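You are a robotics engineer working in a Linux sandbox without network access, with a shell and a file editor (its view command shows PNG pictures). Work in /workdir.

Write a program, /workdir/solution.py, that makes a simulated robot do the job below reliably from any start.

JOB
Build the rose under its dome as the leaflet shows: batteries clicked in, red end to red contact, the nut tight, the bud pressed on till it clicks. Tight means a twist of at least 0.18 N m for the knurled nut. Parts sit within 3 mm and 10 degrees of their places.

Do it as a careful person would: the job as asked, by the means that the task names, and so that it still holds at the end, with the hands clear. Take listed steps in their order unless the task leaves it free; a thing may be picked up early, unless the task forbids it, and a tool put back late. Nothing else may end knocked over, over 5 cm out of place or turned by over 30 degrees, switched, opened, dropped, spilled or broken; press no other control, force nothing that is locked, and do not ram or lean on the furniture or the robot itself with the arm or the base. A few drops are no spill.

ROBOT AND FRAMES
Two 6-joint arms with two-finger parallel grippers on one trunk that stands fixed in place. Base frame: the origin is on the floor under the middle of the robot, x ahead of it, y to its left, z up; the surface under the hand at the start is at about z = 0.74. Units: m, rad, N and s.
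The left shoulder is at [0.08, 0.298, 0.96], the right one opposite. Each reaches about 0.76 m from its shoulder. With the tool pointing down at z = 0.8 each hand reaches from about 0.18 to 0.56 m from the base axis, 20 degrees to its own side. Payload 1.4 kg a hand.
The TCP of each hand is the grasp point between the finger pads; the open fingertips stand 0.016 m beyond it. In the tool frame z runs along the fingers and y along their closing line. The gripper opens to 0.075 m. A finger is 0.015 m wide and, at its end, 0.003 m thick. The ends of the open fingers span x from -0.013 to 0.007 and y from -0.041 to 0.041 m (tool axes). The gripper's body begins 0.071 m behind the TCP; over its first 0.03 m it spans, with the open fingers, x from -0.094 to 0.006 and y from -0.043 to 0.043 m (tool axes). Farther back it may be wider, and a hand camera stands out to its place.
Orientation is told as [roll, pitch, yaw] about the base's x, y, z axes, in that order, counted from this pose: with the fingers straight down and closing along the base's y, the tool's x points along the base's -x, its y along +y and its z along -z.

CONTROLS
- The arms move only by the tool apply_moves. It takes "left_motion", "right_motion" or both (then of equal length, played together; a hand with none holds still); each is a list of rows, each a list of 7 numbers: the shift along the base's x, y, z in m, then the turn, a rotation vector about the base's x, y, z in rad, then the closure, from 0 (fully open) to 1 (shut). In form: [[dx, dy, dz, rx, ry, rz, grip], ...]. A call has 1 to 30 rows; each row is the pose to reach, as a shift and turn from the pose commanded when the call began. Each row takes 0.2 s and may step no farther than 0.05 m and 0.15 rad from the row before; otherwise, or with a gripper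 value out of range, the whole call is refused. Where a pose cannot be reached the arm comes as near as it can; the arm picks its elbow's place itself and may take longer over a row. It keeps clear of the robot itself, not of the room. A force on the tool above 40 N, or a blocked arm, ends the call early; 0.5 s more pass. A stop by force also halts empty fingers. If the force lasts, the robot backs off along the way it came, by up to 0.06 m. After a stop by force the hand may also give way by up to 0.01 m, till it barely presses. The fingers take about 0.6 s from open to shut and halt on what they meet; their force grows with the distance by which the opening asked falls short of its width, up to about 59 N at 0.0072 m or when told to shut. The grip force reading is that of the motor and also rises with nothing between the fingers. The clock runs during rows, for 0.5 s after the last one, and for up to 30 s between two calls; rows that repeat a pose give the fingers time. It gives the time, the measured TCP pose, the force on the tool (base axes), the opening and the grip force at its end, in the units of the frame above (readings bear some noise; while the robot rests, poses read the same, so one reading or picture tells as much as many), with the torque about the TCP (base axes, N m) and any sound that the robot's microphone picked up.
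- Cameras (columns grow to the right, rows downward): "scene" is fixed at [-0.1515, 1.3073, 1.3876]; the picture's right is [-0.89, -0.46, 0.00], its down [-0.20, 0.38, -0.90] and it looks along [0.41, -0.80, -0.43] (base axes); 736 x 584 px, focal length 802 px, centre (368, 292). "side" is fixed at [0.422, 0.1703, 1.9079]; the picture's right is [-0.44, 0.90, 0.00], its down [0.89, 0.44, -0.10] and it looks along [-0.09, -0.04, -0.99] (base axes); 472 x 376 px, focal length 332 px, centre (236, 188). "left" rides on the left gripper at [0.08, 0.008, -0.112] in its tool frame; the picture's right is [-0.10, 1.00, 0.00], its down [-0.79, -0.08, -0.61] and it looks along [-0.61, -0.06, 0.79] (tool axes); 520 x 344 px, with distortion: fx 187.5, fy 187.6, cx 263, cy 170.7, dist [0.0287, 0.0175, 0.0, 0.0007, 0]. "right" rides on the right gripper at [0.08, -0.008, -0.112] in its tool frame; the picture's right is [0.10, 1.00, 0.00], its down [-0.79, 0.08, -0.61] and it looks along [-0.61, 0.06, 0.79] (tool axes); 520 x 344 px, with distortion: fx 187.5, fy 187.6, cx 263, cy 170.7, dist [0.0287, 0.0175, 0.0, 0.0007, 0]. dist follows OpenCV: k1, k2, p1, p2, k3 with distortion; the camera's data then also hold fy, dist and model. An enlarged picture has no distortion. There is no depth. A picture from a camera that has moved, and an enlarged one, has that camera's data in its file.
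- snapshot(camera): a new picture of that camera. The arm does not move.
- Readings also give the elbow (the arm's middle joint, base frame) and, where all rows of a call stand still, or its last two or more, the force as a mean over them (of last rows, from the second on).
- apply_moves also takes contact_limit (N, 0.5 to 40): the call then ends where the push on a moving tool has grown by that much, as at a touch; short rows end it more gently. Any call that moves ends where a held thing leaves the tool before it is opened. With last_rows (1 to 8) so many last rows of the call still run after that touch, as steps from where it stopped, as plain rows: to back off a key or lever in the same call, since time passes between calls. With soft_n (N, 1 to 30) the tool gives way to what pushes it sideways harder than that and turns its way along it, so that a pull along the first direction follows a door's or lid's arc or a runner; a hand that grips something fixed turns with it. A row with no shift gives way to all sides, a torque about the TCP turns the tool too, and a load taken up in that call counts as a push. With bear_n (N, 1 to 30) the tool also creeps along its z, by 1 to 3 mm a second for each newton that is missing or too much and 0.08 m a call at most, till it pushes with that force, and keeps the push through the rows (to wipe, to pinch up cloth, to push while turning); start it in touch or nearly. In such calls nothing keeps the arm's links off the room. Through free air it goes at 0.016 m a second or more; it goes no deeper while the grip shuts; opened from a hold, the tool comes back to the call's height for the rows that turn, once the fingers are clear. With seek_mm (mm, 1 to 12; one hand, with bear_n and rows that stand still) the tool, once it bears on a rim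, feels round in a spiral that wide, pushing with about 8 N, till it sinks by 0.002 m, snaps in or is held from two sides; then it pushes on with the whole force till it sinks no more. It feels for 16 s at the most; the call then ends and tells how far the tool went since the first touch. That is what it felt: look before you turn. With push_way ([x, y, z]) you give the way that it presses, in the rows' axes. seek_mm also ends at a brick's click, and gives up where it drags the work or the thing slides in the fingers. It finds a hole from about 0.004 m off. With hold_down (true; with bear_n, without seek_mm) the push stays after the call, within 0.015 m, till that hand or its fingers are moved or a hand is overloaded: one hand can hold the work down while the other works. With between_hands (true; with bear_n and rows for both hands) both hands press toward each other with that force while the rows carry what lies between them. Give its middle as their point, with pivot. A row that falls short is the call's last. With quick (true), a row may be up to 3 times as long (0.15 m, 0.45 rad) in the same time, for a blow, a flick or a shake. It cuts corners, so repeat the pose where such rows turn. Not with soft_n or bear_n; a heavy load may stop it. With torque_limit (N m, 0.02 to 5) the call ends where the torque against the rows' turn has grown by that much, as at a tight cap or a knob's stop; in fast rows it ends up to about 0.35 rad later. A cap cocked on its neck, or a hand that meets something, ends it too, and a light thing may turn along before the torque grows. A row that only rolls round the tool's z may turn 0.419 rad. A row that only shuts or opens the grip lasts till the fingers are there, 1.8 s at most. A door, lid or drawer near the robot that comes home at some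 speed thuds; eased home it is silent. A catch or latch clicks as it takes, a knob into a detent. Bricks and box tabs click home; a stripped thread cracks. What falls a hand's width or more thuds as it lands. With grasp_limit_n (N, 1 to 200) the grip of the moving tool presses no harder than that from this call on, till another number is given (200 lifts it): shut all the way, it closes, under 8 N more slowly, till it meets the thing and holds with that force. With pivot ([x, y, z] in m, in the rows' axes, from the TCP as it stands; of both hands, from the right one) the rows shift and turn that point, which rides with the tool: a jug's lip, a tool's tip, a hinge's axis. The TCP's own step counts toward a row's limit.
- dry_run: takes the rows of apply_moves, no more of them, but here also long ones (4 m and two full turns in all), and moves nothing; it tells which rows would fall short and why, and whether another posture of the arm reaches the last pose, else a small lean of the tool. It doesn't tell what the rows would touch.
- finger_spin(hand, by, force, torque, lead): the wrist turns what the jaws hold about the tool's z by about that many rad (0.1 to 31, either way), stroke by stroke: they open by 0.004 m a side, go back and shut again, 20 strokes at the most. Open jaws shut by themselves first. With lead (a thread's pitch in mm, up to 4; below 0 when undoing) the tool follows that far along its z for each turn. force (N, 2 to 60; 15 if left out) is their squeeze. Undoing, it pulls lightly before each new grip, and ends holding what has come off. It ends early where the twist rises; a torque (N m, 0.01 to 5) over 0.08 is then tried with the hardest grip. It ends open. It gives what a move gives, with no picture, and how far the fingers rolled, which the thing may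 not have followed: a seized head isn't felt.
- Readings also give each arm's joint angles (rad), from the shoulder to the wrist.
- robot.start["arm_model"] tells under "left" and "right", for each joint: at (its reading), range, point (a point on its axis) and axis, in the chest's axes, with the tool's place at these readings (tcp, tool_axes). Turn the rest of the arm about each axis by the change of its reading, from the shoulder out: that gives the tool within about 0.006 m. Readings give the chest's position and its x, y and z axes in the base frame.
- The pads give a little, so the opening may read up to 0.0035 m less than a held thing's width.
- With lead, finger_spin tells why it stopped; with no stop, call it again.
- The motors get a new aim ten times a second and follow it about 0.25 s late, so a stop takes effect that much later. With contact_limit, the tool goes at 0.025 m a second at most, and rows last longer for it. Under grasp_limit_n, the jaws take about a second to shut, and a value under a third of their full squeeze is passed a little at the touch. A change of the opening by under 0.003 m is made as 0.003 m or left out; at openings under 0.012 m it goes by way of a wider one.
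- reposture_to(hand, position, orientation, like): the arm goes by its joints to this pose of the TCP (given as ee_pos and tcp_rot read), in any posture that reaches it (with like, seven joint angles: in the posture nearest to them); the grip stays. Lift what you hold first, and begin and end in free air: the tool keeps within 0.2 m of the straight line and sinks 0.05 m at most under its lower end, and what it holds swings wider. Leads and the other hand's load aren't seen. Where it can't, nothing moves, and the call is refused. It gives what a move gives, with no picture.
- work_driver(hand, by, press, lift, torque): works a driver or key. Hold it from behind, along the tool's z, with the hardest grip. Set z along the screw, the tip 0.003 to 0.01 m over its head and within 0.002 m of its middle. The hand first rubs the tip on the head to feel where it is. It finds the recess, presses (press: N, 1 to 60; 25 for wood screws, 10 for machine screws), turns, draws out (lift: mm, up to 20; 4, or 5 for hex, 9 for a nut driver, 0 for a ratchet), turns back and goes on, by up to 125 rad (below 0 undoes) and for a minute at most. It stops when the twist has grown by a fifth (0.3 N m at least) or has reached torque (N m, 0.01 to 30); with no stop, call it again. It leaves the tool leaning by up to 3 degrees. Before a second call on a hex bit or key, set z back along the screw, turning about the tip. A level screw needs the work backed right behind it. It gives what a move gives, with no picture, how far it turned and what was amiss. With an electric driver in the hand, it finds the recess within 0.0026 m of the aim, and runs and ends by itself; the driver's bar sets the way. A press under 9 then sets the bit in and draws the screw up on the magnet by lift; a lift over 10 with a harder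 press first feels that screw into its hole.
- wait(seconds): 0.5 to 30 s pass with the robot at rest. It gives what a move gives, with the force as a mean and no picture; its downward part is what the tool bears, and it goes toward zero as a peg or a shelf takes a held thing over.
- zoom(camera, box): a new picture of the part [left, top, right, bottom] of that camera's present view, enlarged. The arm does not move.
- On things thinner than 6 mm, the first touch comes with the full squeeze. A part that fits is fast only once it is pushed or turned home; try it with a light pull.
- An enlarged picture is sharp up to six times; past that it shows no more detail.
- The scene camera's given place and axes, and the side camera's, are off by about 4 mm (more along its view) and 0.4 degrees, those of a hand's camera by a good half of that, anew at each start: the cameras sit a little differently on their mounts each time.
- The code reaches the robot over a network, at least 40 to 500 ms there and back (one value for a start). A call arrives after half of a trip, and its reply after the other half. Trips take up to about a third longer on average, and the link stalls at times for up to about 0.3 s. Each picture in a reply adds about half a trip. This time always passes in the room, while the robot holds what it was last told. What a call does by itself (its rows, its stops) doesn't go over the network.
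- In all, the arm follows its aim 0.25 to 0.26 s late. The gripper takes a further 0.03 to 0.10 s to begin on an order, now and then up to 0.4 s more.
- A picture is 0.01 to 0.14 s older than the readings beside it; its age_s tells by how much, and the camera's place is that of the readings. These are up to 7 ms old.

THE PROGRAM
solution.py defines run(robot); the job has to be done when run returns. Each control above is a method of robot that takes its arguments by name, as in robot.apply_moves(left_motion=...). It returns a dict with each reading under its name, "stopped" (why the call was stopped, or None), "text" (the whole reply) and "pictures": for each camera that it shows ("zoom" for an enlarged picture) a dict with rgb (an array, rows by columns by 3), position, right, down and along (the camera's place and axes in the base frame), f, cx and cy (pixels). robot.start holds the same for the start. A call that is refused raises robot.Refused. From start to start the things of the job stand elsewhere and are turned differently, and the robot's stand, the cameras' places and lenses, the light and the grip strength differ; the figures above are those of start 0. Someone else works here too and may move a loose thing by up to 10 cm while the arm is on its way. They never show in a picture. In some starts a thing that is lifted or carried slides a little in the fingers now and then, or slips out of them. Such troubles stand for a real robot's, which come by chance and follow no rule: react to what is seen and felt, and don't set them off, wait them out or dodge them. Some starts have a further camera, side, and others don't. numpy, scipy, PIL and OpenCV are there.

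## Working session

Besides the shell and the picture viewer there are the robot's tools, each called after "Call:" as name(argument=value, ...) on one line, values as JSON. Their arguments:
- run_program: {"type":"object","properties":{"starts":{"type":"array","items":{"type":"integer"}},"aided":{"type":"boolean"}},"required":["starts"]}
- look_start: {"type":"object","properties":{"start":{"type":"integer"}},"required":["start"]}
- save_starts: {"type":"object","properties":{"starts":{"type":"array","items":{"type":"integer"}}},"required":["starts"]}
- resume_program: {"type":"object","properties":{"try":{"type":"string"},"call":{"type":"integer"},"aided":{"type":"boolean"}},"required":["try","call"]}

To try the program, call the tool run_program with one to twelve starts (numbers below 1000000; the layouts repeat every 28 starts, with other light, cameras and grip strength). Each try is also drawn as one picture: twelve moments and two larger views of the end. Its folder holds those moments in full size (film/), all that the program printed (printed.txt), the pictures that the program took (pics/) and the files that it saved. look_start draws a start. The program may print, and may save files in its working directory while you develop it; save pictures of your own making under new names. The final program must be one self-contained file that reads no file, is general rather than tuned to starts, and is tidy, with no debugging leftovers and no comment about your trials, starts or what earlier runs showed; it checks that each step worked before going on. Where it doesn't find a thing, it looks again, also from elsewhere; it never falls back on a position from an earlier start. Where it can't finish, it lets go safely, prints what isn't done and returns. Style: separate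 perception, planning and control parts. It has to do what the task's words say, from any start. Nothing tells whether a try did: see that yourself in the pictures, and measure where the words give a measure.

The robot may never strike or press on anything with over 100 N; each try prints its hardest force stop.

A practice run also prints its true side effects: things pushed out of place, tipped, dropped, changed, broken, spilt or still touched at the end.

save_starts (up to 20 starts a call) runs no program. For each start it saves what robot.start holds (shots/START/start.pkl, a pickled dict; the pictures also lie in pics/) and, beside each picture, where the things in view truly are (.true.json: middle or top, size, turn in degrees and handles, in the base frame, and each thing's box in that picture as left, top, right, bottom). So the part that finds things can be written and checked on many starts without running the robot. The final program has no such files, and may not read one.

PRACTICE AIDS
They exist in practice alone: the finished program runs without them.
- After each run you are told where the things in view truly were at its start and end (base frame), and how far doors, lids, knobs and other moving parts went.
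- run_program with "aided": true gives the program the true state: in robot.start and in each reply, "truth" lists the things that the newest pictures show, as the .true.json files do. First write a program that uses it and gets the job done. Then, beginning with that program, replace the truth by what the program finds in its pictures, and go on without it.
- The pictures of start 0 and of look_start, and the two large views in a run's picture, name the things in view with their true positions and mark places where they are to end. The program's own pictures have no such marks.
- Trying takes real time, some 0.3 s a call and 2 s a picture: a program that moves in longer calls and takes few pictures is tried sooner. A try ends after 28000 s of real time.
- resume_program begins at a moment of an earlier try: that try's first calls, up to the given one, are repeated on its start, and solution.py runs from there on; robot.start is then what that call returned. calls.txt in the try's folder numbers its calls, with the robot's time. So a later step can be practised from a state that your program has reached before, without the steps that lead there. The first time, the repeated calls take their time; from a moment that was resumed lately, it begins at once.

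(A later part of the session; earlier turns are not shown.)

```bash
cd /workdir; cat src/bench.py src/shapes.py
```

```text
import itertools
import cv2
import numpy as np
from geometry import *
from shapes import *
from fitting import *
from spotting import *

# ----------------------------------------------------------------------------
# What lies where on the bench.
# ----------------------------------------------------------------------------
BENCH_LOW, BENCH_HIGH = (0.14, -0.76), (0.88, 0.92)
ROUND, SLIGHT, ANY = [0], np.arange(-45, 46, 3) * DEG, np.arange(0, 180, 5) * DEG
# kind, its colours, the height at which they are looked for, the yaws to try
FLAT_THINGS = [(BASE, [BROWN, DARK, BRASS], 22, ROUND), (COVER, [GREEN], 4, ROUND), (TRAY, [RED], 12, ANY),
               (NEAR_BOARD, [WOOD], 12, SLIGHT), (FAR_BOARD, [WOOD], 12, SLIGHT), (CRADLE, [WOOD], 12, ANY)]
SMALL_PARTS = {RED: [BATTERY, PETAL, LARGE_RING, SMALL_RING], GREEN: [LEAF, CALYX], PINK: [BUD], BRASS: [NUT]}
PART_HEIGHTS = [4, 12, 22, 34]
SURE = 0.66


class Thing:
    """Something on the bench, in a hand or on another thing; agreement is how well pictures bore its outline out.

    A part that is built in has a place: where it belongs in the base's frame.
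    """

    place = np.eye(4)

    def __init__(self, kind, transform, agreement=1.0):
        self.kind, self.holder, self.local, self.agreement = kind, None, transform, agreement

    @property
    def pose(self):
        return self.local if self.holder is None else self.holder.pose @ self.local

    @pose.setter
    def pose(self, transform):
        self.local = transform if self.holder is None else inverse(self.holder.pose) @ transform

    def put_on(self, holder, transform):
        self.holder = holder
        self.pose = transform

    @property
    def shape(self):
        return self.kind.mesh, self.pose

    @property
    def points(self):
        return apply(self.pose, self.kind.mesh.points)

    @property
    def middle(self):
        return apply(self.pose, self.kind.mesh.middle)


def upright_link(transform):
    return Link(transform, spread([10 * MM, 10 * MM, 0.2 * MM], [1e-3, 1e-3, 10 * DEG]))


class Bench:
    """The table top and the things found on it."""

    def __init__(self):
        self.things, self.corners = [], None

    def of(self, kind):
        return [thing for thing in self.things if thing.kind is kind]

    def lacks(self, kind):
        return len(self.of(kind)) < kind.count

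    def scenery(self, spot, *without):
        """The shapes that may hide, or show behind, something at this spot."""
        return [thing.shape for thing in self.things if thing not in without
                and np.linalg.norm(thing.middle - spot) < thing.kind.mesh.radius + 0.15]

    def free_cells(self, chart, kinds):
        """The cells over the table that nothing of these kinds covers."""
        free = chart.under(self.corners)
        for thing in self.things:
            if thing.kind in kinds:
                free &= ~chart.under(thing.points, 16 * MM if thing.kind is TRAY else 4 * MM)
        return free

    def find_table(self, chart):
        bare = cv2.morphologyEx(np.uint8(chart.shares([TABLE], [0]) > 0.5), cv2.MORPH_OPEN, np.ones((3, 3), np.uint8))
        _, labels, sizes, _ = cv2.connectedComponentsWithStats(bare)
        cells = chart.grid[labels == 1 + sizes[1:, cv2.CC_STAT_AREA].argmax()]
        self.corners = cv2.convexHull(np.float32(cells[:, :2]))[:, 0]

    def find_leaflet(self, features, views):
        """The leaning plane that holds most of the picture features, and the white stretch of it."""
        features = features[(features[:, 2] > TABLE_HEIGHT + 0.03) & (abs(features[:, 1]) < 0.65)]
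        planes = np.array([at(yaw=yaw, pitch=30) for yaw in range(-60, 61)])
        depths = planes[:, :3, 0] @ (features - TABLE_HEIGHT * UP).T
        counts = (abs(depths[:, :, None] - depths[:, None]) < 4 * MM).sum(2)
        if counts.max(initial=0) >= 10:
            index, point = np.unravel_index(counts.argmax(), counts.shape)
            heading = at(yaw=index - 60)
            edge = pose(TABLE_HEIGHT * UP) @ heading @ pose([depths[index, point] / np.cos(30 * DEG), 0, 0])
            along = np.arange(-1, 1, 5 * MM)
            sheet_points = np.stack(np.meshgrid([0], along, np.arange(0.01, 0.29, 0.01)), -1)[:, 0]
            white = votes(views, apply(edge @ at(pitch=30), sheet_points))[..., WHITE].mean(1)
            middle = along[np.convolve(white, np.ones(86), "same").argmax()]
            self.things.append(Thing(LEAFLET, edge @ pose([0, middle, 0])))

    def find_flat_things(self, chart):
        """Gives the pose of the table that these things stand on, against where it should be."""
        found = []
        for kind, colours, height, yaws in FLAT_THINGS:
            if self.lacks(kind):
                shares = chart.shares(colours, [height]) * self.free_cells(chart, [thing.kind for thing in self.things])
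                transform, score = chart.footprint(kind, shares, yaws)
                if score > 0.3:
                    found.append(Thing(kind, transform))
                    self.things.append(found[-1])
        boards = self.of(NEAR_BOARD) + self.of(FAR_BOARD)
        for board, transform in zip(boards, sorted((board.pose for board in boards), key=lambda pose: pose[0, 3])):
            board.pose = transform
        centre = pose([0.45, 0, TABLE_HEIGHT])
        table = Link(centre, spread([1e-5, 1e-5, 5 * MM], [0.01, 0.01, 1e-5]))
        chains = {thing: [table, upright_link(inverse(centre) @ thing.pose)] for thing in found}
        Fit([(view, thing.kind.mesh, links) for thing, links in chains.items()
             for view in best_views(chart.views, thing.middle, thing.kind.mesh.radius / 2, 7)],
            lambda view: view.robot).solve([9 * MM, 5 * MM, 2.5 * MM, 1.5 * MM])
        for thing, links in chains.items():
            thing.pose = centre @ links[1].pose
        return table.pose @ inverse(centre)

    def find_tall_things(self, chart):
        """The dome is told by its knob, and the stem by its top."""
        for kind, heights, foot in ((DOME, [174], 0), (STEM, [60, 90], 3)):
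            if self.lacks(kind):
                shares = np.mean([chart.shares([kind.colour], [height]) for height in heights], 0)
                spot, share = chart.peak(cv2.GaussianBlur(shares, (0, 0), 0.7) * self.free_cells(chart, [LEAFLET, BASE, COVER]))
                top = spot + heights[-1] * MM * UP
                views = best_views(chart.views, top, 0.03, 7)
                links = [upright_link(pose(spot + foot * MM * UP))]
                fit = Fit([(view, kind.mesh, links) for view in views], lambda view: self.scenery(spot) + view.robot)
                if share > 0.2 and fit.solve([5 * MM, 2.5 * MM, 1.5 * MM]).agreement(links[0])[0] > 0.2:
                    self.things.append(Thing(kind, links[0].pose))

    def identify(self, spot, kinds, views):
        """The thing of one of these kinds that suits this spot best, or None."""
        scenery = self.scenery(spot)
        views = best_views(views, spot + 15 * MM * UP, 0.04, 6, scenery)
        guesses = {kind: likely_poses(kind, spot, views, scenery) for kind in kinds if len(views) >= 2}
        tried = []
        for count in (3, 10):
            for kind, poses in guesses.items():
                for guess in itertools.islice(poses, count):
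                    transform, agreement = fit_part(kind, guess, views, scenery)
                    agreement -= 40 * max(0, hovering(kind, transform, scenery) - 2.5 * MM)
                    agreement -= 0.04 * min(kind.unrest(transform), 2.5)
                    tried.append(Thing(kind, grounded(kind, transform), agreement))
            tried.sort(key=lambda thing: -thing.agreement)
            if not tried or tried[0].agreement > SURE:
                break
            guesses = {thing.kind: guesses[thing.kind] for thing in tried[:5]}
        print(spot[:2], [(t.kind.name, round(float(t.agreement), 2)) for t in tried[:5]])
        return tried[0] if tried and tried[0].agreement > 0.42 else None

    def find_small_parts(self, chart):
        for colour, kinds in SMALL_PARTS.items():
            shares = cv2.GaussianBlur(chart.shares([colour], PART_HEIGHTS), (0, 0), 1)
            untried = np.ones(shares.shape, bool)
            while any(map(self.lacks, kinds)):
                rest = shares * self.free_cells(chart, [LEAFLET, BASE, COVER, TRAY, STEM, *kinds])
                spot, share = chart.peak(rest * untried * (cv2.blur(rest, (3, 3)) > 0.75 * rest))
                if share < 0.3:
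                    break
                untried &= ~chart.under(spot[None], 16 * MM)
                thing = self.identify(spot, list(filter(self.lacks, kinds)), chart.views)
                self.things += [thing] if thing else []
            for doubtful in [thing for thing in self.things if thing.kind in kinds and thing.agreement < SURE]:
                self.things.remove(doubtful)
                spot = np.r_[doubtful.middle[:2], TABLE_HEIGHT]
                self.things.append(self.identify(spot, list(filter(self.lacks, kinds)), chart.views) or doubtful)
import numpy as np
from geometry import *
from meshes import *

# ----------------------------------------------------------------------------
# The shapes of the kit's parts and of the things on the bench, in millimetres.
# Each stands on z = 0 with its axis along z, as it does in the finished rose.
# ----------------------------------------------------------------------------
TABLE_HEIGHT = 0.74
BATTERY_SIDE, BATTERY_HEIGHT = 29, 21
PETAL_CIRCLE = 13


def at(x=0, y=0, z=0, yaw=0, pitch=0, roll=0):
    """A pose from millimetres and degrees."""
    return pose(np.array([x, y, z]) * MM, rotation(UP * yaw * DEG) @ rotation(Y_AXIS * pitch * DEG)
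                @ rotation(X_AXIS * roll * DEG))


def rod(radius, low, high, colour, square=False):
    return lathe([(0, low), (radius, low), (radius, high), (0, high)], colour, 8 if square else 12,
                 square=range(4) if square else ())


def base_shape():
    """The label faces -y and the red contacts stand on the +x side."""
    label = [[(76 * np.sin(angle), -76 * np.cos(angle), z) for angle in np.linspace(-19.2, 19.2, 7) * DEG] for z in (8, 23.6)]
    solids = [lathe([(0, 0), (69, 0), (69, 3.3), (76, 3.3), (76, 28), (73, 36), (64.5, 36), (64.5, 30), (52, 30), (52, 10),
                     (0, 10)], BROWN, 48),
              sheet(np.array(label), 0.7, BRASS),
              lathe([(0, 10), (8, 10), (8, 53), (7, 54), (3.25, 54), (3.25, 27), (0, 27)], BRASS, 24, square=(4, 5))]
    for y in (-BATTERY_SIDE, BATTERY_SIDE):
        for x, colour in ((16, RED), (-16, WHITE)):
            solids.append(block((x - 2.9, y - 7.4, 10), (x + 2.9, y + 7.4, 14), DARK))
            solids += [block((x - 2.9, y + 7.4 * way, 10), (x + 2.9, y + 10.3 * way, 21.3), DARK) for way in (1, -1)]
            solids.append(block((26.3 * np.sign(x), y - 3.8, 10), (28.1 * np.sign(x), y + 3.8, 26), colour))
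    return Mesh(*solids)


def battery_shape():
    """Centred on its middle, the red end up."""
    return Mesh(lathe([(0, -25), (7, -25), (7, 8.8), (7, 23.7), (2.6, 23.7), (2.6, 25.2), (0, 25.2)],
                      [DARK, DARK, RED, RED, WHITE, WHITE], 20))


def stem_shape():
    return Mesh(lathe([(0, 0), (2.4, 0), (3, 0.8), (3, 105), (2.44, 106), (0, 106)], GREEN, 8, square=range(6)),
                lathe([(0, 105), (2.5, 105), (2.5, 110.4), (1.5, 112), (0, 112)], GREEN, 16))


def leaf_shape():
    """The blade points along +x."""
    x = np.array([8.6, 11.8, 14.9, 18.5, 21.5, 24.9, 27.8, 29.4, 31.2, 34.5, 37.6, 40.8, 44.1, 47.2, 50.1])
    half = np.array([0.5, 2.9, 6.5, 11.3, 12.1, 14.8, 13.6, 14, 14.6, 12, 11.5, 8.2, 6.4, 3.3, 0.9])
    u = (x - x[0]) / np.ptp(x)
    z = 8.63 + 8.58 * u + 4 * u * (1 - u) * (3.28 + 2.06 * u)
    blade = np.stack([np.stack([x, side * half, z + 0.28 * abs(side) * half], 1) for side in (-1, 0, 1)], 1)
    collar = lathe([(3.25, 0), (6.1, 0), (7, 0.9), (7, 13.1), (6.1, 14), (3.25, 14)], GREEN, 24, True, (0, 5))
    return Mesh(collar, sheet(blade, 1.16, GREEN), rod(1.3, 6, 9.6, GREEN).at(at(z=8.5, pitch=90)))


def calyx_shape():
    cup = lathe([(3.25, 0), (7.1, 0), (7, 2), (16.4, 6.6), (19.5, 11), (19.5, 19), (3.25, 19)], GREEN, 32, True, (0, 6))
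    holes = [block((PETAL_CIRCLE - 2.25, -2.25, 18), (PETAL_CIRCLE + 2.25, 2.25, 19.02), DARK).at(at(yaw=90 * k))
             for k in range(4)]
    return Mesh(cup, *holes)


def petal_wall(up, across):
    """Points of a petal's wall for shares up (0 to 1) and across (-1 to 1); the tab's root is the origin."""
    t = up * (1 - 0.23 * across ** 2 - 0.02 * across ** 4)
    radius = 14.86 + 13.59 * t ** 0.72 + 4 * t * (1 - t) * (11.64 - 3.86 * t) + 14.28 * t ** 6
    angle = np.interp(up, [0, 0.1, 0.2, 0.3, 0.4, 1], [10.3, 24, 32.3, 37.2, 39.5, 39.8]) * across * DEG
    return np.stack([radius * np.cos(angle) - PETAL_CIRCLE, radius * np.sin(angle), 0.68 + 39.56 * t], -1)


def petal_shape():
    """The flower's outside is +x."""
    wall = petal_wall(np.linspace(0, 1, 11)[:, None], np.linspace(-1, 1, 9))
    tab = lathe([(0, -12), (1.1, -12), (2, -11.1), (2, 1.5), (0, 1.5)], RED, 8, square=range(5))
    return Mesh(sheet(wall, 1.33, RED), tab)


def ring_shape(lobes, height, radius, half_angle, bulge, overlap):
    across = np.linspace(-1, 1, 7)
    t = np.linspace(0, 1, 7)[:, None] ** 1.3 * (1 - 0.2 * across ** 2)
    out = (7.5 + (radius - 7.5) * np.sin(t * np.pi / 2) + 4 * t * (1 - t) * bulge * (1.85 - 1.7 * t)
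           + across * (overlap + (1 - overlap) * t))
    angle = half_angle * DEG * across
    wall = np.stack([out * np.cos(angle), out * np.sin(angle), 3.7 + (height - 3.7) * t], -1)
    hub = lathe([(4.47, 0), (7.5, 0), (7.5, 8.5), (4.47, 8.5)], RED, 16, True)
    return Mesh(hub, *[sheet(wall, 1, RED).at(at(yaw=360 * k / lobes)) for k in range(lobes)])


def dome_shape():
    crown = [(61 * np.cos(t), 112 + 48 * np.sin(t)) for t in np.linspace(0, np.pi / 2, 8)]
    knob = [(0, 159.2), (10.8, 159.2), (6.8, 162.9), (6.8, 167), (11.8, 170), (11.8, 180), (9.3, 182), (0, 182)]
    return Mesh(lathe([(61, 0)] + crown, GLASS, 40), lathe(knob, BRASS, 24))


def far_board_shape():
    return Mesh(block((-55, -135, 0), (55, 135, 16), WOOD), *[rod(4, 15, 28, WOOD).at(at(-30, y)) for y in (-10, 90)])


def near_board_shape():
    pegs = [(-30, -47.5, 3, 26), (-30, 37.5, 3, 26), (-30, 122.5, 3, 26), (30, 57.5, 3, 21), (30, -52.5, 2.2, 18)]
    return Mesh(block((-55, -137.5, 0), (55, 137.5, 12), WOOD),
                *[rod(half, 11, top, WOOD, True).at(at(x, y)) for x, y, half, top in pegs])


def cradle_shape():
    return Mesh(block((-40, -35, 0), (40, 35, 8), WOOD),
                *[block((x - 1.5, y - 3, 7), (x + 1.5, y + 3, 15.5), WOOD) for x in (-31, -13, 13, 31) for y in (-16, 16)])


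def tray_shape():
    corners = np.array([(-1, -1, 0), (1, -1, 0), (1, 1, 0), (-1, 1, 0)])
    return Mesh(capped([corners * (48 - inset, 58.5 - inset, 0) + (0, 0, z)
                        for inset, z in ((0, 0), (0, 23), (2.5, 23), (2.5, 3))], RED))


def leaflet_shape():
    """The stand with a margin round it; the sheet's lower edge lies along y and leans back toward +x."""
    section = [(-6, 0), (-6, 4), (150, 275), (175, 275), (200, 0)]
    return Mesh(capped([[(x, y, z) for x, z in section] for y in (-235, 235)], WHITE))


class Kind:
    """A sort of thing: its shape, its main colour, its symmetry about z (0 for round) and how it tends to lie."""

    def __init__(self, name, mesh, colour, symmetry=1, rests=((0, 0),), count=1):
        self.name, self.mesh, self.colour, self.symmetry, self.count = name, mesh, colour, symmetry, count
        self.rests = [at(pitch=pitch) @ at(yaw=spin) for pitch, spin in rests]
        for rest in self.rests:
            rest[2, 3] = -apply(rest, mesh.points)[:, 2].min()
        count = symmetry if 0 < symmetry < 5 and symmetry != 3 else 24
        self.turns = np.array([at(yaw=360 * k / count) for k in range(count)])

    def unrest(self, transform):
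        """The angle by which a pose leans from the nearest way in which this kind tends to lie."""
        if self.symmetry == 1:
            return min(np.arccos(np.clip(rest[2, :3] @ transform[2, :3], -1, 1)) for rest in self.rests)
        return min(abs(np.arccos(rest[2, 2]) - np.arccos(np.clip(transform[2, 2], -1, 1))) for rest in self.rests)


BASE = Kind("base", base_shape(), BROWN)
BATTERY = Kind("battery", battery_shape(), RED, 0, [(90, 0)], 2)
COVER = Kind("cover", Mesh(lathe([(8.6, 0), (56, 0), (56, 4), (17, 4), (15, 14), (8.6, 14)], GREEN, 40, True)), GREEN, 0)
NUT = Kind("nut", Mesh(lathe([(8.4, 0), (15.5, 0), (15.5, 8.4), (14.5, 9.4), (8.4, 9.4)], BRASS, 32, True)), BRASS, 0)
STEM = Kind("stem", stem_shape(), GREEN, 4)
LEAF = Kind("leaf", leaf_shape(), GREEN, 1, [(21, 0), (23.5, 28), (23.5, -28)], 3)
CALYX = Kind("calyx", calyx_shape(), GREEN, 4)
PETAL = Kind("petal", petal_shape(), RED, 1, [(65.5, 9), (65.5, -9)], 4)
LARGE_RING = Kind("large ring", ring_shape(5, 40, 25.5, 46.1, 2.95, 0.26), RED, 5)
SMALL_RING = Kind("small ring", ring_shape(3, 35, 17.5, 76.8, 1.45, 0.09), RED, 3)
BUD = Kind("bud", Mesh(lathe([(0, 7), (2.6, 7), (2.6, 0.8), (3.4, 0), (6.2, 0), (6.9, 6), (8.5, 14), (8.5, 25.7),
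                              (4, 34), (0, 34)], PINK, 20)), PINK, 0, [(90, 0), (0, 0)])
DOME = Kind("dome", dome_shape(), BRASS, 0)
FAR_BOARD = Kind("far board", far_board_shape(), WOOD)
NEAR_BOARD = Kind("near board", near_board_shape(), WOOD)
CRADLE = Kind("cradle", cradle_shape(), WOOD, 2)
TRAY = Kind("tray", tray_shape(), RED, 2)
LEAFLET = Kind("leaflet", leaflet_shape(), WHITE)
```

```bash
cd /workdir; cat src/spotting.py src/collision.py
```

```text
from functools import lru_cache
import cv2
import numpy as np
from geometry import *
from meshes import *
from shapes import *
from views import *
from fitting import *

# ----------------------------------------------------------------------------
# Finding a part without knowing its pose: colour votes, then silhouettes, then edges.
# ----------------------------------------------------------------------------
TURNS = 20


def votes(views, points):
    """For each point, the share of the views that see each colour there."""
    flat = points.reshape(-1, 3)
    totals, weights = np.zeros((len(flat), TABLE + 1), np.float32), np.zeros(len(flat), np.float32)
    for view in views:
        local = apply(inverse(view.pose), flat)
        pixels = view.pixels(local)
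        seen = np.flatnonzero(view.inside(pixels) & (local[:, 2] > 0.05))
        columns, rows = np.round(pixels[seen]).astype(int).T
        sharpness = np.minimum(view.focal * MM / np.linalg.norm(local[seen], axis=1), 1)
        weight = sharpness ** 2 * ~view.hidden[rows, columns]
        totals[seen] += view.palette(view.pyramid[0][rows, columns]) * weight[:, None]
        weights[seen] += weight
    return (totals / (weights[:, None] + 0.3)).reshape(*points.shape[:-1], -1)


class Chart:
    """Colour votes over a stretch of the bench; rows run along x and columns along y."""

    CELL = 4 * MM

    def __init__(self, views, low, high):
        self.views, self.low, self.levels = views, np.array(low), {}
        self.grid = np.stack(np.meshgrid(*[np.arange(a, b, self.CELL) for a, b in zip(low, high)], [0], indexing="ij"),
                             -1)[:, :, 0]

    def shares(self, colours, heights):
        """The best vote for these colours at any of these heights, in millimetres, over the table."""
        for height in set(heights) - set(self.levels):
            self.levels[height] = votes(self.views, self.grid + (TABLE_HEIGHT + height * MM) * UP)
        return np.max([self.levels[height][..., colours].sum(-1) for height in heights], 0)

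    def under(self, points, margin=0):
        """Which cells lie within the hull of these points, seen from above."""
        hull = cv2.convexHull(np.round((points[:, :2] - self.low)[:, ::-1] / self.CELL * 16).astype(np.int32))
        mask = cv2.fillConvexPoly(np.zeros(self.grid.shape[:2], np.uint8), hull, 1, shift=4)
        return cv2.dilate(mask, np.ones((2 * int(round(margin / self.CELL)) + 1,) * 2, np.uint8)) > 0

    def peak(self, shares):
        cell = np.unravel_index(shares.argmax(), shares.shape)
        return self.grid[cell] + TABLE_HEIGHT * UP, shares[cell]

    def footprint(self, kind, shares, yaws):
        """The upright pose at which this kind's footprint best fits these votes, and how well."""
        size = int(kind.mesh.radius / self.CELL) + 6
        frame_chart = Chart([], [-size * self.CELL] * 2, [(size + 0.5) * self.CELL] * 2)
        found = []
        for yaw in yaws:
            points = apply(turn(UP, yaw), kind.mesh.points)
            inside = frame_chart.under(points)
            ring = frame_chart.under(points, 12 * MM) & ~inside
            kernel = np.float32(inside / inside.sum() - ring / ring.sum())
            spot, score = self.peak(cv2.filter2D(shares, -1, kernel, borderType=cv2.BORDER_CONSTANT))
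            found.append((pose(spot) @ turn(UP, yaw), score))
        return max(found, key=lambda entry: entry[1])


def meets(view, points, scenery, depth=15 * MM):
    """Which points have some of the scenery this far or more before them, and the colour met on each line of sight."""
    back = inverse(view.pose)
    local = apply(back, points)
    nearness, colours = first_hits([(mesh, back @ placed) for mesh, placed in scenery], local / local[:, 2:])
    return nearness * (local[:, 2] - depth) > 1, colours


def best_views(views, spot, radius, count, scenery=()):
    """Sharp, clear views of a spot from differing sides."""
    marks = spot + radius * np.array([X_AXIS, -X_AXIS, Y_AXIS, -Y_AXIS, UP / 2, UP * 0]) * 0.7
    ways = np.array([view.pose[:3, 3] - spot for view in views])
    worth = np.zeros(len(views))
    for index, view in enumerate(views):
        clear = view.shows(marks)
        if clear.any():
            clear &= ~meets(view, marks, scenery)[0]
            worth[index] = min(view.focal * MM / np.linalg.norm(ways[index]), 2) * clear.mean() ** 3
    ways = unit(ways)
    worth *= np.clip(ways[:, 2] * 2, 0.3, 1)
    chosen = []
    while len(chosen) < count and worth.max() > 0.05:
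        chosen.append(worth.argmax())
        worth *= 1 - np.exp((ways @ ways[chosen[-1]] - 1) / 0.1)
    return [views[index] for index in chosen]


@lru_cache
def attitudes(kind):
    """The kind's mesh in every way that it may lie, with its middle at the origin."""
    if kind.symmetry == 1:
        tilts = [(np.arccos(1 - (2 * k + 1) / 90) / DEG, 137.5 * k) for k in range(90)]
    else:
        tilts = [(pitch, 0) for pitch in range(0, 181, 15)]
    matrices = [rest[:3, :3] for rest in kind.rests] + [(at(pitch=pitch) @ at(yaw=spin))[:3, :3] for pitch, spin in tilts]
    return np.array([at(yaw=yaw) @ pose(matrix=matrix) @ pose(-kind.mesh.middle)
                     for matrix in matrices for yaw in np.arange(TURNS) * 360 / TURNS])


class Patch:
    """What a view shows round a spot, seen square on, with known things left out."""

    def __init__(self, view, spot, cell, half, colours, scenery):
        eye = view.pose[:3, 3]
        self.spot, self.cell, self.half, self.distance = spot, cell, half, np.linalg.norm(spot - eye)
        self.axes = frame(spot - eye, view.pose[:3, 1])
        side = 2 * half + 1
        steps = np.linspace(-half - 0.25, half + 0.25, 2 * side) * cell
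        grid = spot + steps[:, None, None] * self.axes[:, 0] + steps[None, :, None] * self.axes[:, 1]
        chances = view.palette(view.sample(view.project(grid), cell / 2 * view.focal / self.distance))[..., colours]
        self.chances = chances.reshape(side, 2, side, 2, -1).mean((1, 3))
        blocked, met = meets(view, grid[::4, ::4].reshape(-1, 3), scenery)
        blocked = (blocked | np.isin(met, colours)).reshape(half + 1, half + 1).repeat(2, 0).repeat(2, 1)
        self.open = view.shows(grid[::2, ::2]) & ~blocked[:side, :side]

    def cells(self, offsets):
        """The cells, from the middle one, of points at these offsets from the spot."""
        local = offsets @ self.axes.astype(np.float32)
        return np.rint(local[..., :2] / (self.cell * (1 + local[..., 2:] / self.distance))).astype(np.int32)

    def gains(self, clouds, channels, shifts, size):
        """How much colour each cloud of points explains at each shift, less what it claims wrongly."""
        side, count = 2 * size + 1, self.chances.shape[2]
        cells = np.clip(self.cells(clouds) + size, 0, side - 1)
        masks = np.zeros((len(clouds), count, side, side), np.float32)
        masks[np.arange(len(clouds))[:, None], channels, cells[..., 0], cells[..., 1]] = 1
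        corners, which = np.unique(np.clip(self.cells(shifts) + self.half - size, 0, 2 * (self.half - size)),
                                   axis=0, return_inverse=True)
        evidence = np.float32((self.chances - 0.3) * self.open[..., None])
        windows = np.lib.stride_tricks.sliding_window_view(evidence, (side, side), (0, 1))[corners[:, 0], corners[:, 1]]
        return (masks.reshape(len(clouds), -1) @ windows.reshape(len(corners), -1).T)[:, which.ravel()]


def surroundings(scenery, spot, radius):
    """Points on the scenery's surface near a spot."""
    points = np.vstack([np.zeros((0, 3))] + [apply(placed, mesh.scatter(4 * MM)[0]) for mesh, placed in scenery])
    return points[np.linalg.norm(points - spot, axis=1) < radius]


def hovering(kind, transform, scenery):
    """How far a part at this pose would hang in the air or sink into the table."""
    points = apply(transform, kind.mesh.scatter(4 * MM)[0])
    ground = surroundings(scenery, points.mean(0), kind.mesh.radius + 0.02)
    gap = np.linalg.norm(points[:, None] - ground, axis=2).min(initial=1) - 1.5 * MM
    lowest = points[:, 2].min() - TABLE_HEIGHT
    return max(min(lowest, gap), -lowest)


def grounded(kind, transform):
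    """The pose raised out of the table if it sinks in."""
    return shifted(transform, UP * max(0, TABLE_HEIGHT - apply(transform, kind.mesh.points)[:, 2].min()))


def silhouette_gains(kind, lying, centre, shifts, views, scenery):
    """How well the views' colours bear out each attitude with its middle at each shift from the centre."""
    mesh = kind.mesh
    cell = max(1.4 * MM, mesh.radius / 16)
    points, faces = mesh.scatter(cell * 0.9)
    colours, channels = np.unique(mesh.colours[faces], return_inverse=True)
    clouds, size = apply(lying, points).astype(np.float32), int(mesh.radius / cell) + 1
    half = size + int(np.linalg.norm(shifts, axis=1).max() / cell)
    return sum(Patch(view, centre, cell, half, colours, scenery).gains(clouds, channels, shifts, size) for view in views)


def ranked_poses(kind, lying, places, gains, least_turn):
    """The attitudes that differ by this angle or more, each at its best place, the best first."""
    best, places = gains.max(1), places[gains.argmax(1)]
    floor = max(0.7 * best.max(), 0)
    while best.max() > floor:
        index = best.argmax()
        yield shifted(lying[index], places[index])
        apart = turn_angles(lying, lying[index]) if kind.symmetry == 1 else np.arccos(
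            np.clip(lying[:, :3, 2] @ lying[index, :3, 2], -1, 1))
        best[apart < least_turn] = -np.inf


def likely_poses(kind, spot, views, scenery):
    """The poses at rest near this spot on the table whose silhouettes suit the views, the best first."""
    lying = attitudes(kind)
    heights = -apply(lying, kind.mesh.points)[..., 2].min(1)
    centre = np.r_[spot[:2], TABLE_HEIGHT + heights.mean()]
    sideways = np.arange(-21, 22, 3) * MM
    levels = np.arange(heights.min() - MM, heights.max() + 19 * MM, 3 * MM)
    shifts = np.stack(np.meshgrid(sideways, sideways, levels - heights.mean()), -1).reshape(-1, 3)
    gains = silhouette_gains(kind, lying, centre, shifts, views, scenery)
    lift = shifts[:, 2] + heights.mean() - heights[:, None]
    ground = surroundings(scenery, centre, 0.05)
    near = np.linalg.norm((centre + shifts)[:, None, :2] - ground[:, :2], axis=2) < 0.4 * kind.mesh.radius
    props = (near * (ground[:, 2] - TABLE_HEIGHT)).max(1, initial=0)
    gains[(lift < -3 * MM) | (lift > props + 3 * MM)] = -np.inf
    gains[:len(kind.rests) * TURNS] *= 1.08
    return ranked_poses(kind, lying, centre + shifts, gains, 25 * DEG)


def ball_grid(count):
    """The points of a cubic grid within the unit ball, so many steps from the middle to the rim."""
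    points = np.stack(np.meshgrid(*[np.linspace(-1, 1, 2 * count + 1)] * 3), -1).reshape(-1, 3)
    return points[np.linalg.norm(points, axis=1) < 1.01]


def nearby_poses(kind, transform, views, scenery):
    """The poses near this one whose silhouettes suit the views, the best first."""
    turns, shifts = ball_grid(4), ball_grid(8)
    turns = turns if kind.symmetry else turns[turns[:, 2] == 0]
    lying = np.array([pose(matrix=transform[:3, :3] @ rotation(44 * DEG * way)) @ pose(-kind.mesh.middle) for way in turns])
    centre = apply(transform, kind.mesh.middle)
    gains = silhouette_gains(kind, lying, centre, 16 * MM * shifts, views, scenery)
    gains *= 1 - 0.05 * ((turns ** 2).sum(1)[:, None] + (shifts ** 2).sum(1))
    return ranked_poses(kind, lying, centre + 16 * MM * shifts, gains, 14 * DEG)


def free_link(kind, transform, shift, angle):
    """A link for a loose part that turns about the part's middle; a round part gets no spin."""
    about = adjoint(pose(kind.mesh.middle))
    return Link(transform, about @ spread(shift, [angle, angle, angle if kind.symmetry else 1e-4]) @ about.T)


def fit_part(kind, transform, views, scenery, reaches=(4 * MM, 2.5 * MM, 1.5 * MM)):
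    """The pose that fits the pictures' edges, and the share of the outline that does."""
    link = free_link(kind, transform, 6 * MM, 15 * DEG)
    links = [link]
    fit = Fit([(view, kind.mesh, links) for view in views], lambda view: scenery + view.robot).solve(reaches)
    return link.pose, fit.agreement(link)[0]


def spun_to_marks(kind, transform, views):
    """The pose turned about its axis so that its marks of other colours lie where the views show them."""
    points, faces = kind.mesh.scatter(2 * MM)
    colours = kind.mesh.colours[faces]
    marked = (colours != kind.colour) & (kind.mesh.normals[faces, 2] > -0.5)
    poses = np.array([transform @ turn(UP, spin) for spin in np.arange(0, 2 * np.pi / kind.symmetry, 3 * DEG)])
    shares = votes(views, apply(poses, points[marked]))
    return poses[sum(shares[:, colours[marked] == colour, colour].mean(1) for colour in set(colours[marked])).argmax()]
from functools import lru_cache
import numpy as np
from scipy.spatial import cKDTree
from geometry import *
from kinematics import *
from shapes import *
from robotshape import *

# ----------------------------------------------------------------------------
# PLANNING: clearances and paths. Moving bodies are points with a pad round each.
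# ----------------------------------------------------------------------------
FAR = 0.04
OTHER_BENCH = Mesh(block((150, 790, 740), (900, 1100, 830), UNKNOWN))


def padded(mesh, gap, pad):
    points = mesh.scatter(gap)[0]
    return np.column_stack([points, np.full(len(points), pad)])


def moved(transform, balls):
    points = apply(transform, balls[:, :3])
    return np.concatenate([points, np.broadcast_to(balls[:, 3:], (*points.shape[:-1], 1))], -1)


@lru_cache(256)
def hand_balls(width, fine=True):
    """The gripper at this opening; fine shows the fingertips closely."""
    fingers = padded(fingers_shape(0.004), 7 * MM, 3.5 * MM)
    if fine:
        tips = padded(fingers_shape(0.004), 1.8 * MM, 0.3 * MM)
        fingers = np.vstack([fingers[fingers[:, 2] < -12 * MM], tips[tips[:, 2] > -12 * MM]])
    fingers[:, 1] += np.sign(fingers[:, 1]) * (width - 0.004) / 2
    return np.vstack([fingers, padded(PALM, 14 * MM, 8 * MM)])


LINK_BALLS = [padded(link, 30 * MM, 18 * MM) for link in ARM_LINKS]


def arm_balls(model, joints, width, load=None, fine=True, first=1):
    """The links from the first one on, the gripper and its load, for one posture or a stack of them."""
    poses = link_poses(model, joints)
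    hand = hand_balls(round(width, 3), fine)
    groups = [*LINK_BALLS, hand if load is None else np.vstack([hand, load])]
    return np.concatenate([moved(poses[..., index, :, :], groups[index]) for index in range(first, 5)], -2)


def load_balls(kind, in_hand):
    gap = max(5 * MM, kind.mesh.radius / 8)
    return moved(in_hand, padded(kind.mesh, gap, gap / 2))


def surface(mesh, transform):
    return apply(transform, mesh.scatter(np.clip(np.sqrt(mesh.areas.sum()) / 100, 1.6 * MM, 12 * MM))[0])


class Obstacles:
    """Points to keep clear of, over the table."""

    def __init__(self, clouds):
        self.tree = cKDTree(np.vstack(clouds), balanced_tree=False, compact_nodes=False)

    @classmethod
    def of(cls, shapes, *clouds):
        return cls([surface(*shape) for shape in [*shapes, (STAND, np.eye(4)), (OTHER_BENCH, np.eye(4))]] + list(clouds))

    def room(self, balls, within=FAR):
        """The least clearance of each set of balls, if it is less than within."""
        distances = self.tree.query(balls[..., :3], distance_upper_bound=within + balls[..., 3].max())[0]
        return np.minimum((distances - balls[..., 3]).min(-1), within)


def table_room(balls):
    return (balls[..., 2] - balls[..., 3] * 0.6).min(-1) - TABLE_HEIGHT


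def own_room(model, joints, balls):
    """Clearance between these balls of the hand and its own upper arm and shoulder."""
    poses = link_poses(model, joints)
    local = apply(inverse(poses[..., 1, :, :]), balls[..., :3])
    local[..., 2] -= np.clip(local[..., 2], -0.05, UPPER_ARM)
    return (np.linalg.norm(local, axis=-1) - balls[..., 3]).min(-1) - 0.06


class Router:
    """Finds ways for one arm between postures, in true joint angles."""

    MARGIN = 0.018
    WEIGHTS = np.array([0.6, 0.6, 0.5, 0.25, 0.2, 0.12])

    def __init__(self, model, obstacles, width, load=None):
        self.model, self.obstacles, self.width, self.load = model, obstacles, width, load
        self.random = np.random.default_rng(0)
        self.ends, self.wanted = [], self.MARGIN

    def room(self, joints):
        balls = arm_balls(self.model, joints, self.width, self.load, fine=False)
        hand = balls[..., sum(map(len, LINK_BALLS[1:])):, :]
        return np.min([self.obstacles.room(balls, self.MARGIN), table_room(balls), own_room(self.model, joints, hand)], 0)

    def clear(self, start, goal):
        """Whether the straight way keeps the margin; near the route's ends, as much of it as they have."""
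        postures = np.linspace(start, goal, int(abs(goal - start) @ self.WEIGHTS / 0.025) + 2)
        gains = [room - 2 * MM + 0.2 * np.maximum(abs(postures - end) @ self.WEIGHTS - 0.05, 0) for end, room in self.ends]
        needed = np.minimum(np.min(gains, 0), self.wanted - MM)
        order = np.argsort(np.arange(len(postures)) % 4, kind="stable")
        return all((self.room(postures[part]) >= needed[part]).all()
                   for part in np.array_split(order, 1 + len(order) // 12))

    def raised(self, joints, height):
        """A posture with the tool about so much higher, drawn in if it has to be."""
        tool = self.model.forward(joints)
        inward = unit((self.model.chain.foot - tool[:3, 3]) * (1, 1, 0))
        postures = self.model.solve(np.array([shifted(tool, height * (UP + inward * share)) for share in (0, 0.3, 0.7, 1.2)]))
        return list(postures[self.model.slack(postures) > 0.02][:1])

    def shortened(self, path):
        short = [0]
        while short[-1] < len(path) - 1:
            short.append(next(index for index in range(len(path) - 1, short[-1], -1)
                              if index == short[-1] + 1 or self.clear(path[short[-1]], path[index])))
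        return [path[index] for index in short]

    def explore(self, start, goal):
        """Two random trees grown toward each other."""
        trees = [[[start]], [[goal]]]
        for attempt in range(500):
            aim = self.random.uniform(np.minimum(start, goal) - 0.7, np.maximum(start, goal) + 0.7)
            if self.model.slack(aim) < 0.05:
                continue
            near, far = (min(tree, key=lambda way: abs(way[-1] - aim) @ self.WEIGHTS)
                         for tree in (trees[attempt % 2], trees[1 - attempt % 2]))
            step = near[-1] + (aim - near[-1]) * min(1, self.random.uniform(0.05, 0.4) / (abs(aim - near[-1]) @ self.WEIGHTS))
            if self.clear(near[-1], step):
                trees[attempt % 2].append(near + [step])
                if self.clear(step, far[-1]):
                    path = near + [step] + far[::-1]
                    return path[::-1] if attempt % 2 else path
        return None

    def route(self, start, goal):
        """The postures to pass after the start, or None."""
        self.ends = [(end, self.room(end)) for end in (start, goal)]
        for self.wanted in (self.MARGIN, self.MARGIN / 2):
            for height in (0, 0.04, 0.09, 0.16, 0.24):
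                path = [start, *(self.raised(start, height) + self.raised(goal, height) if height else []), goal]
                if all(self.clear(a, b) for a, b in zip(path, path[1:])):
                    return self.shortened(path)[1:]
            path = self.explore(start, goal)
            if path:
                return self.shortened(path)[1:]
        return None
```

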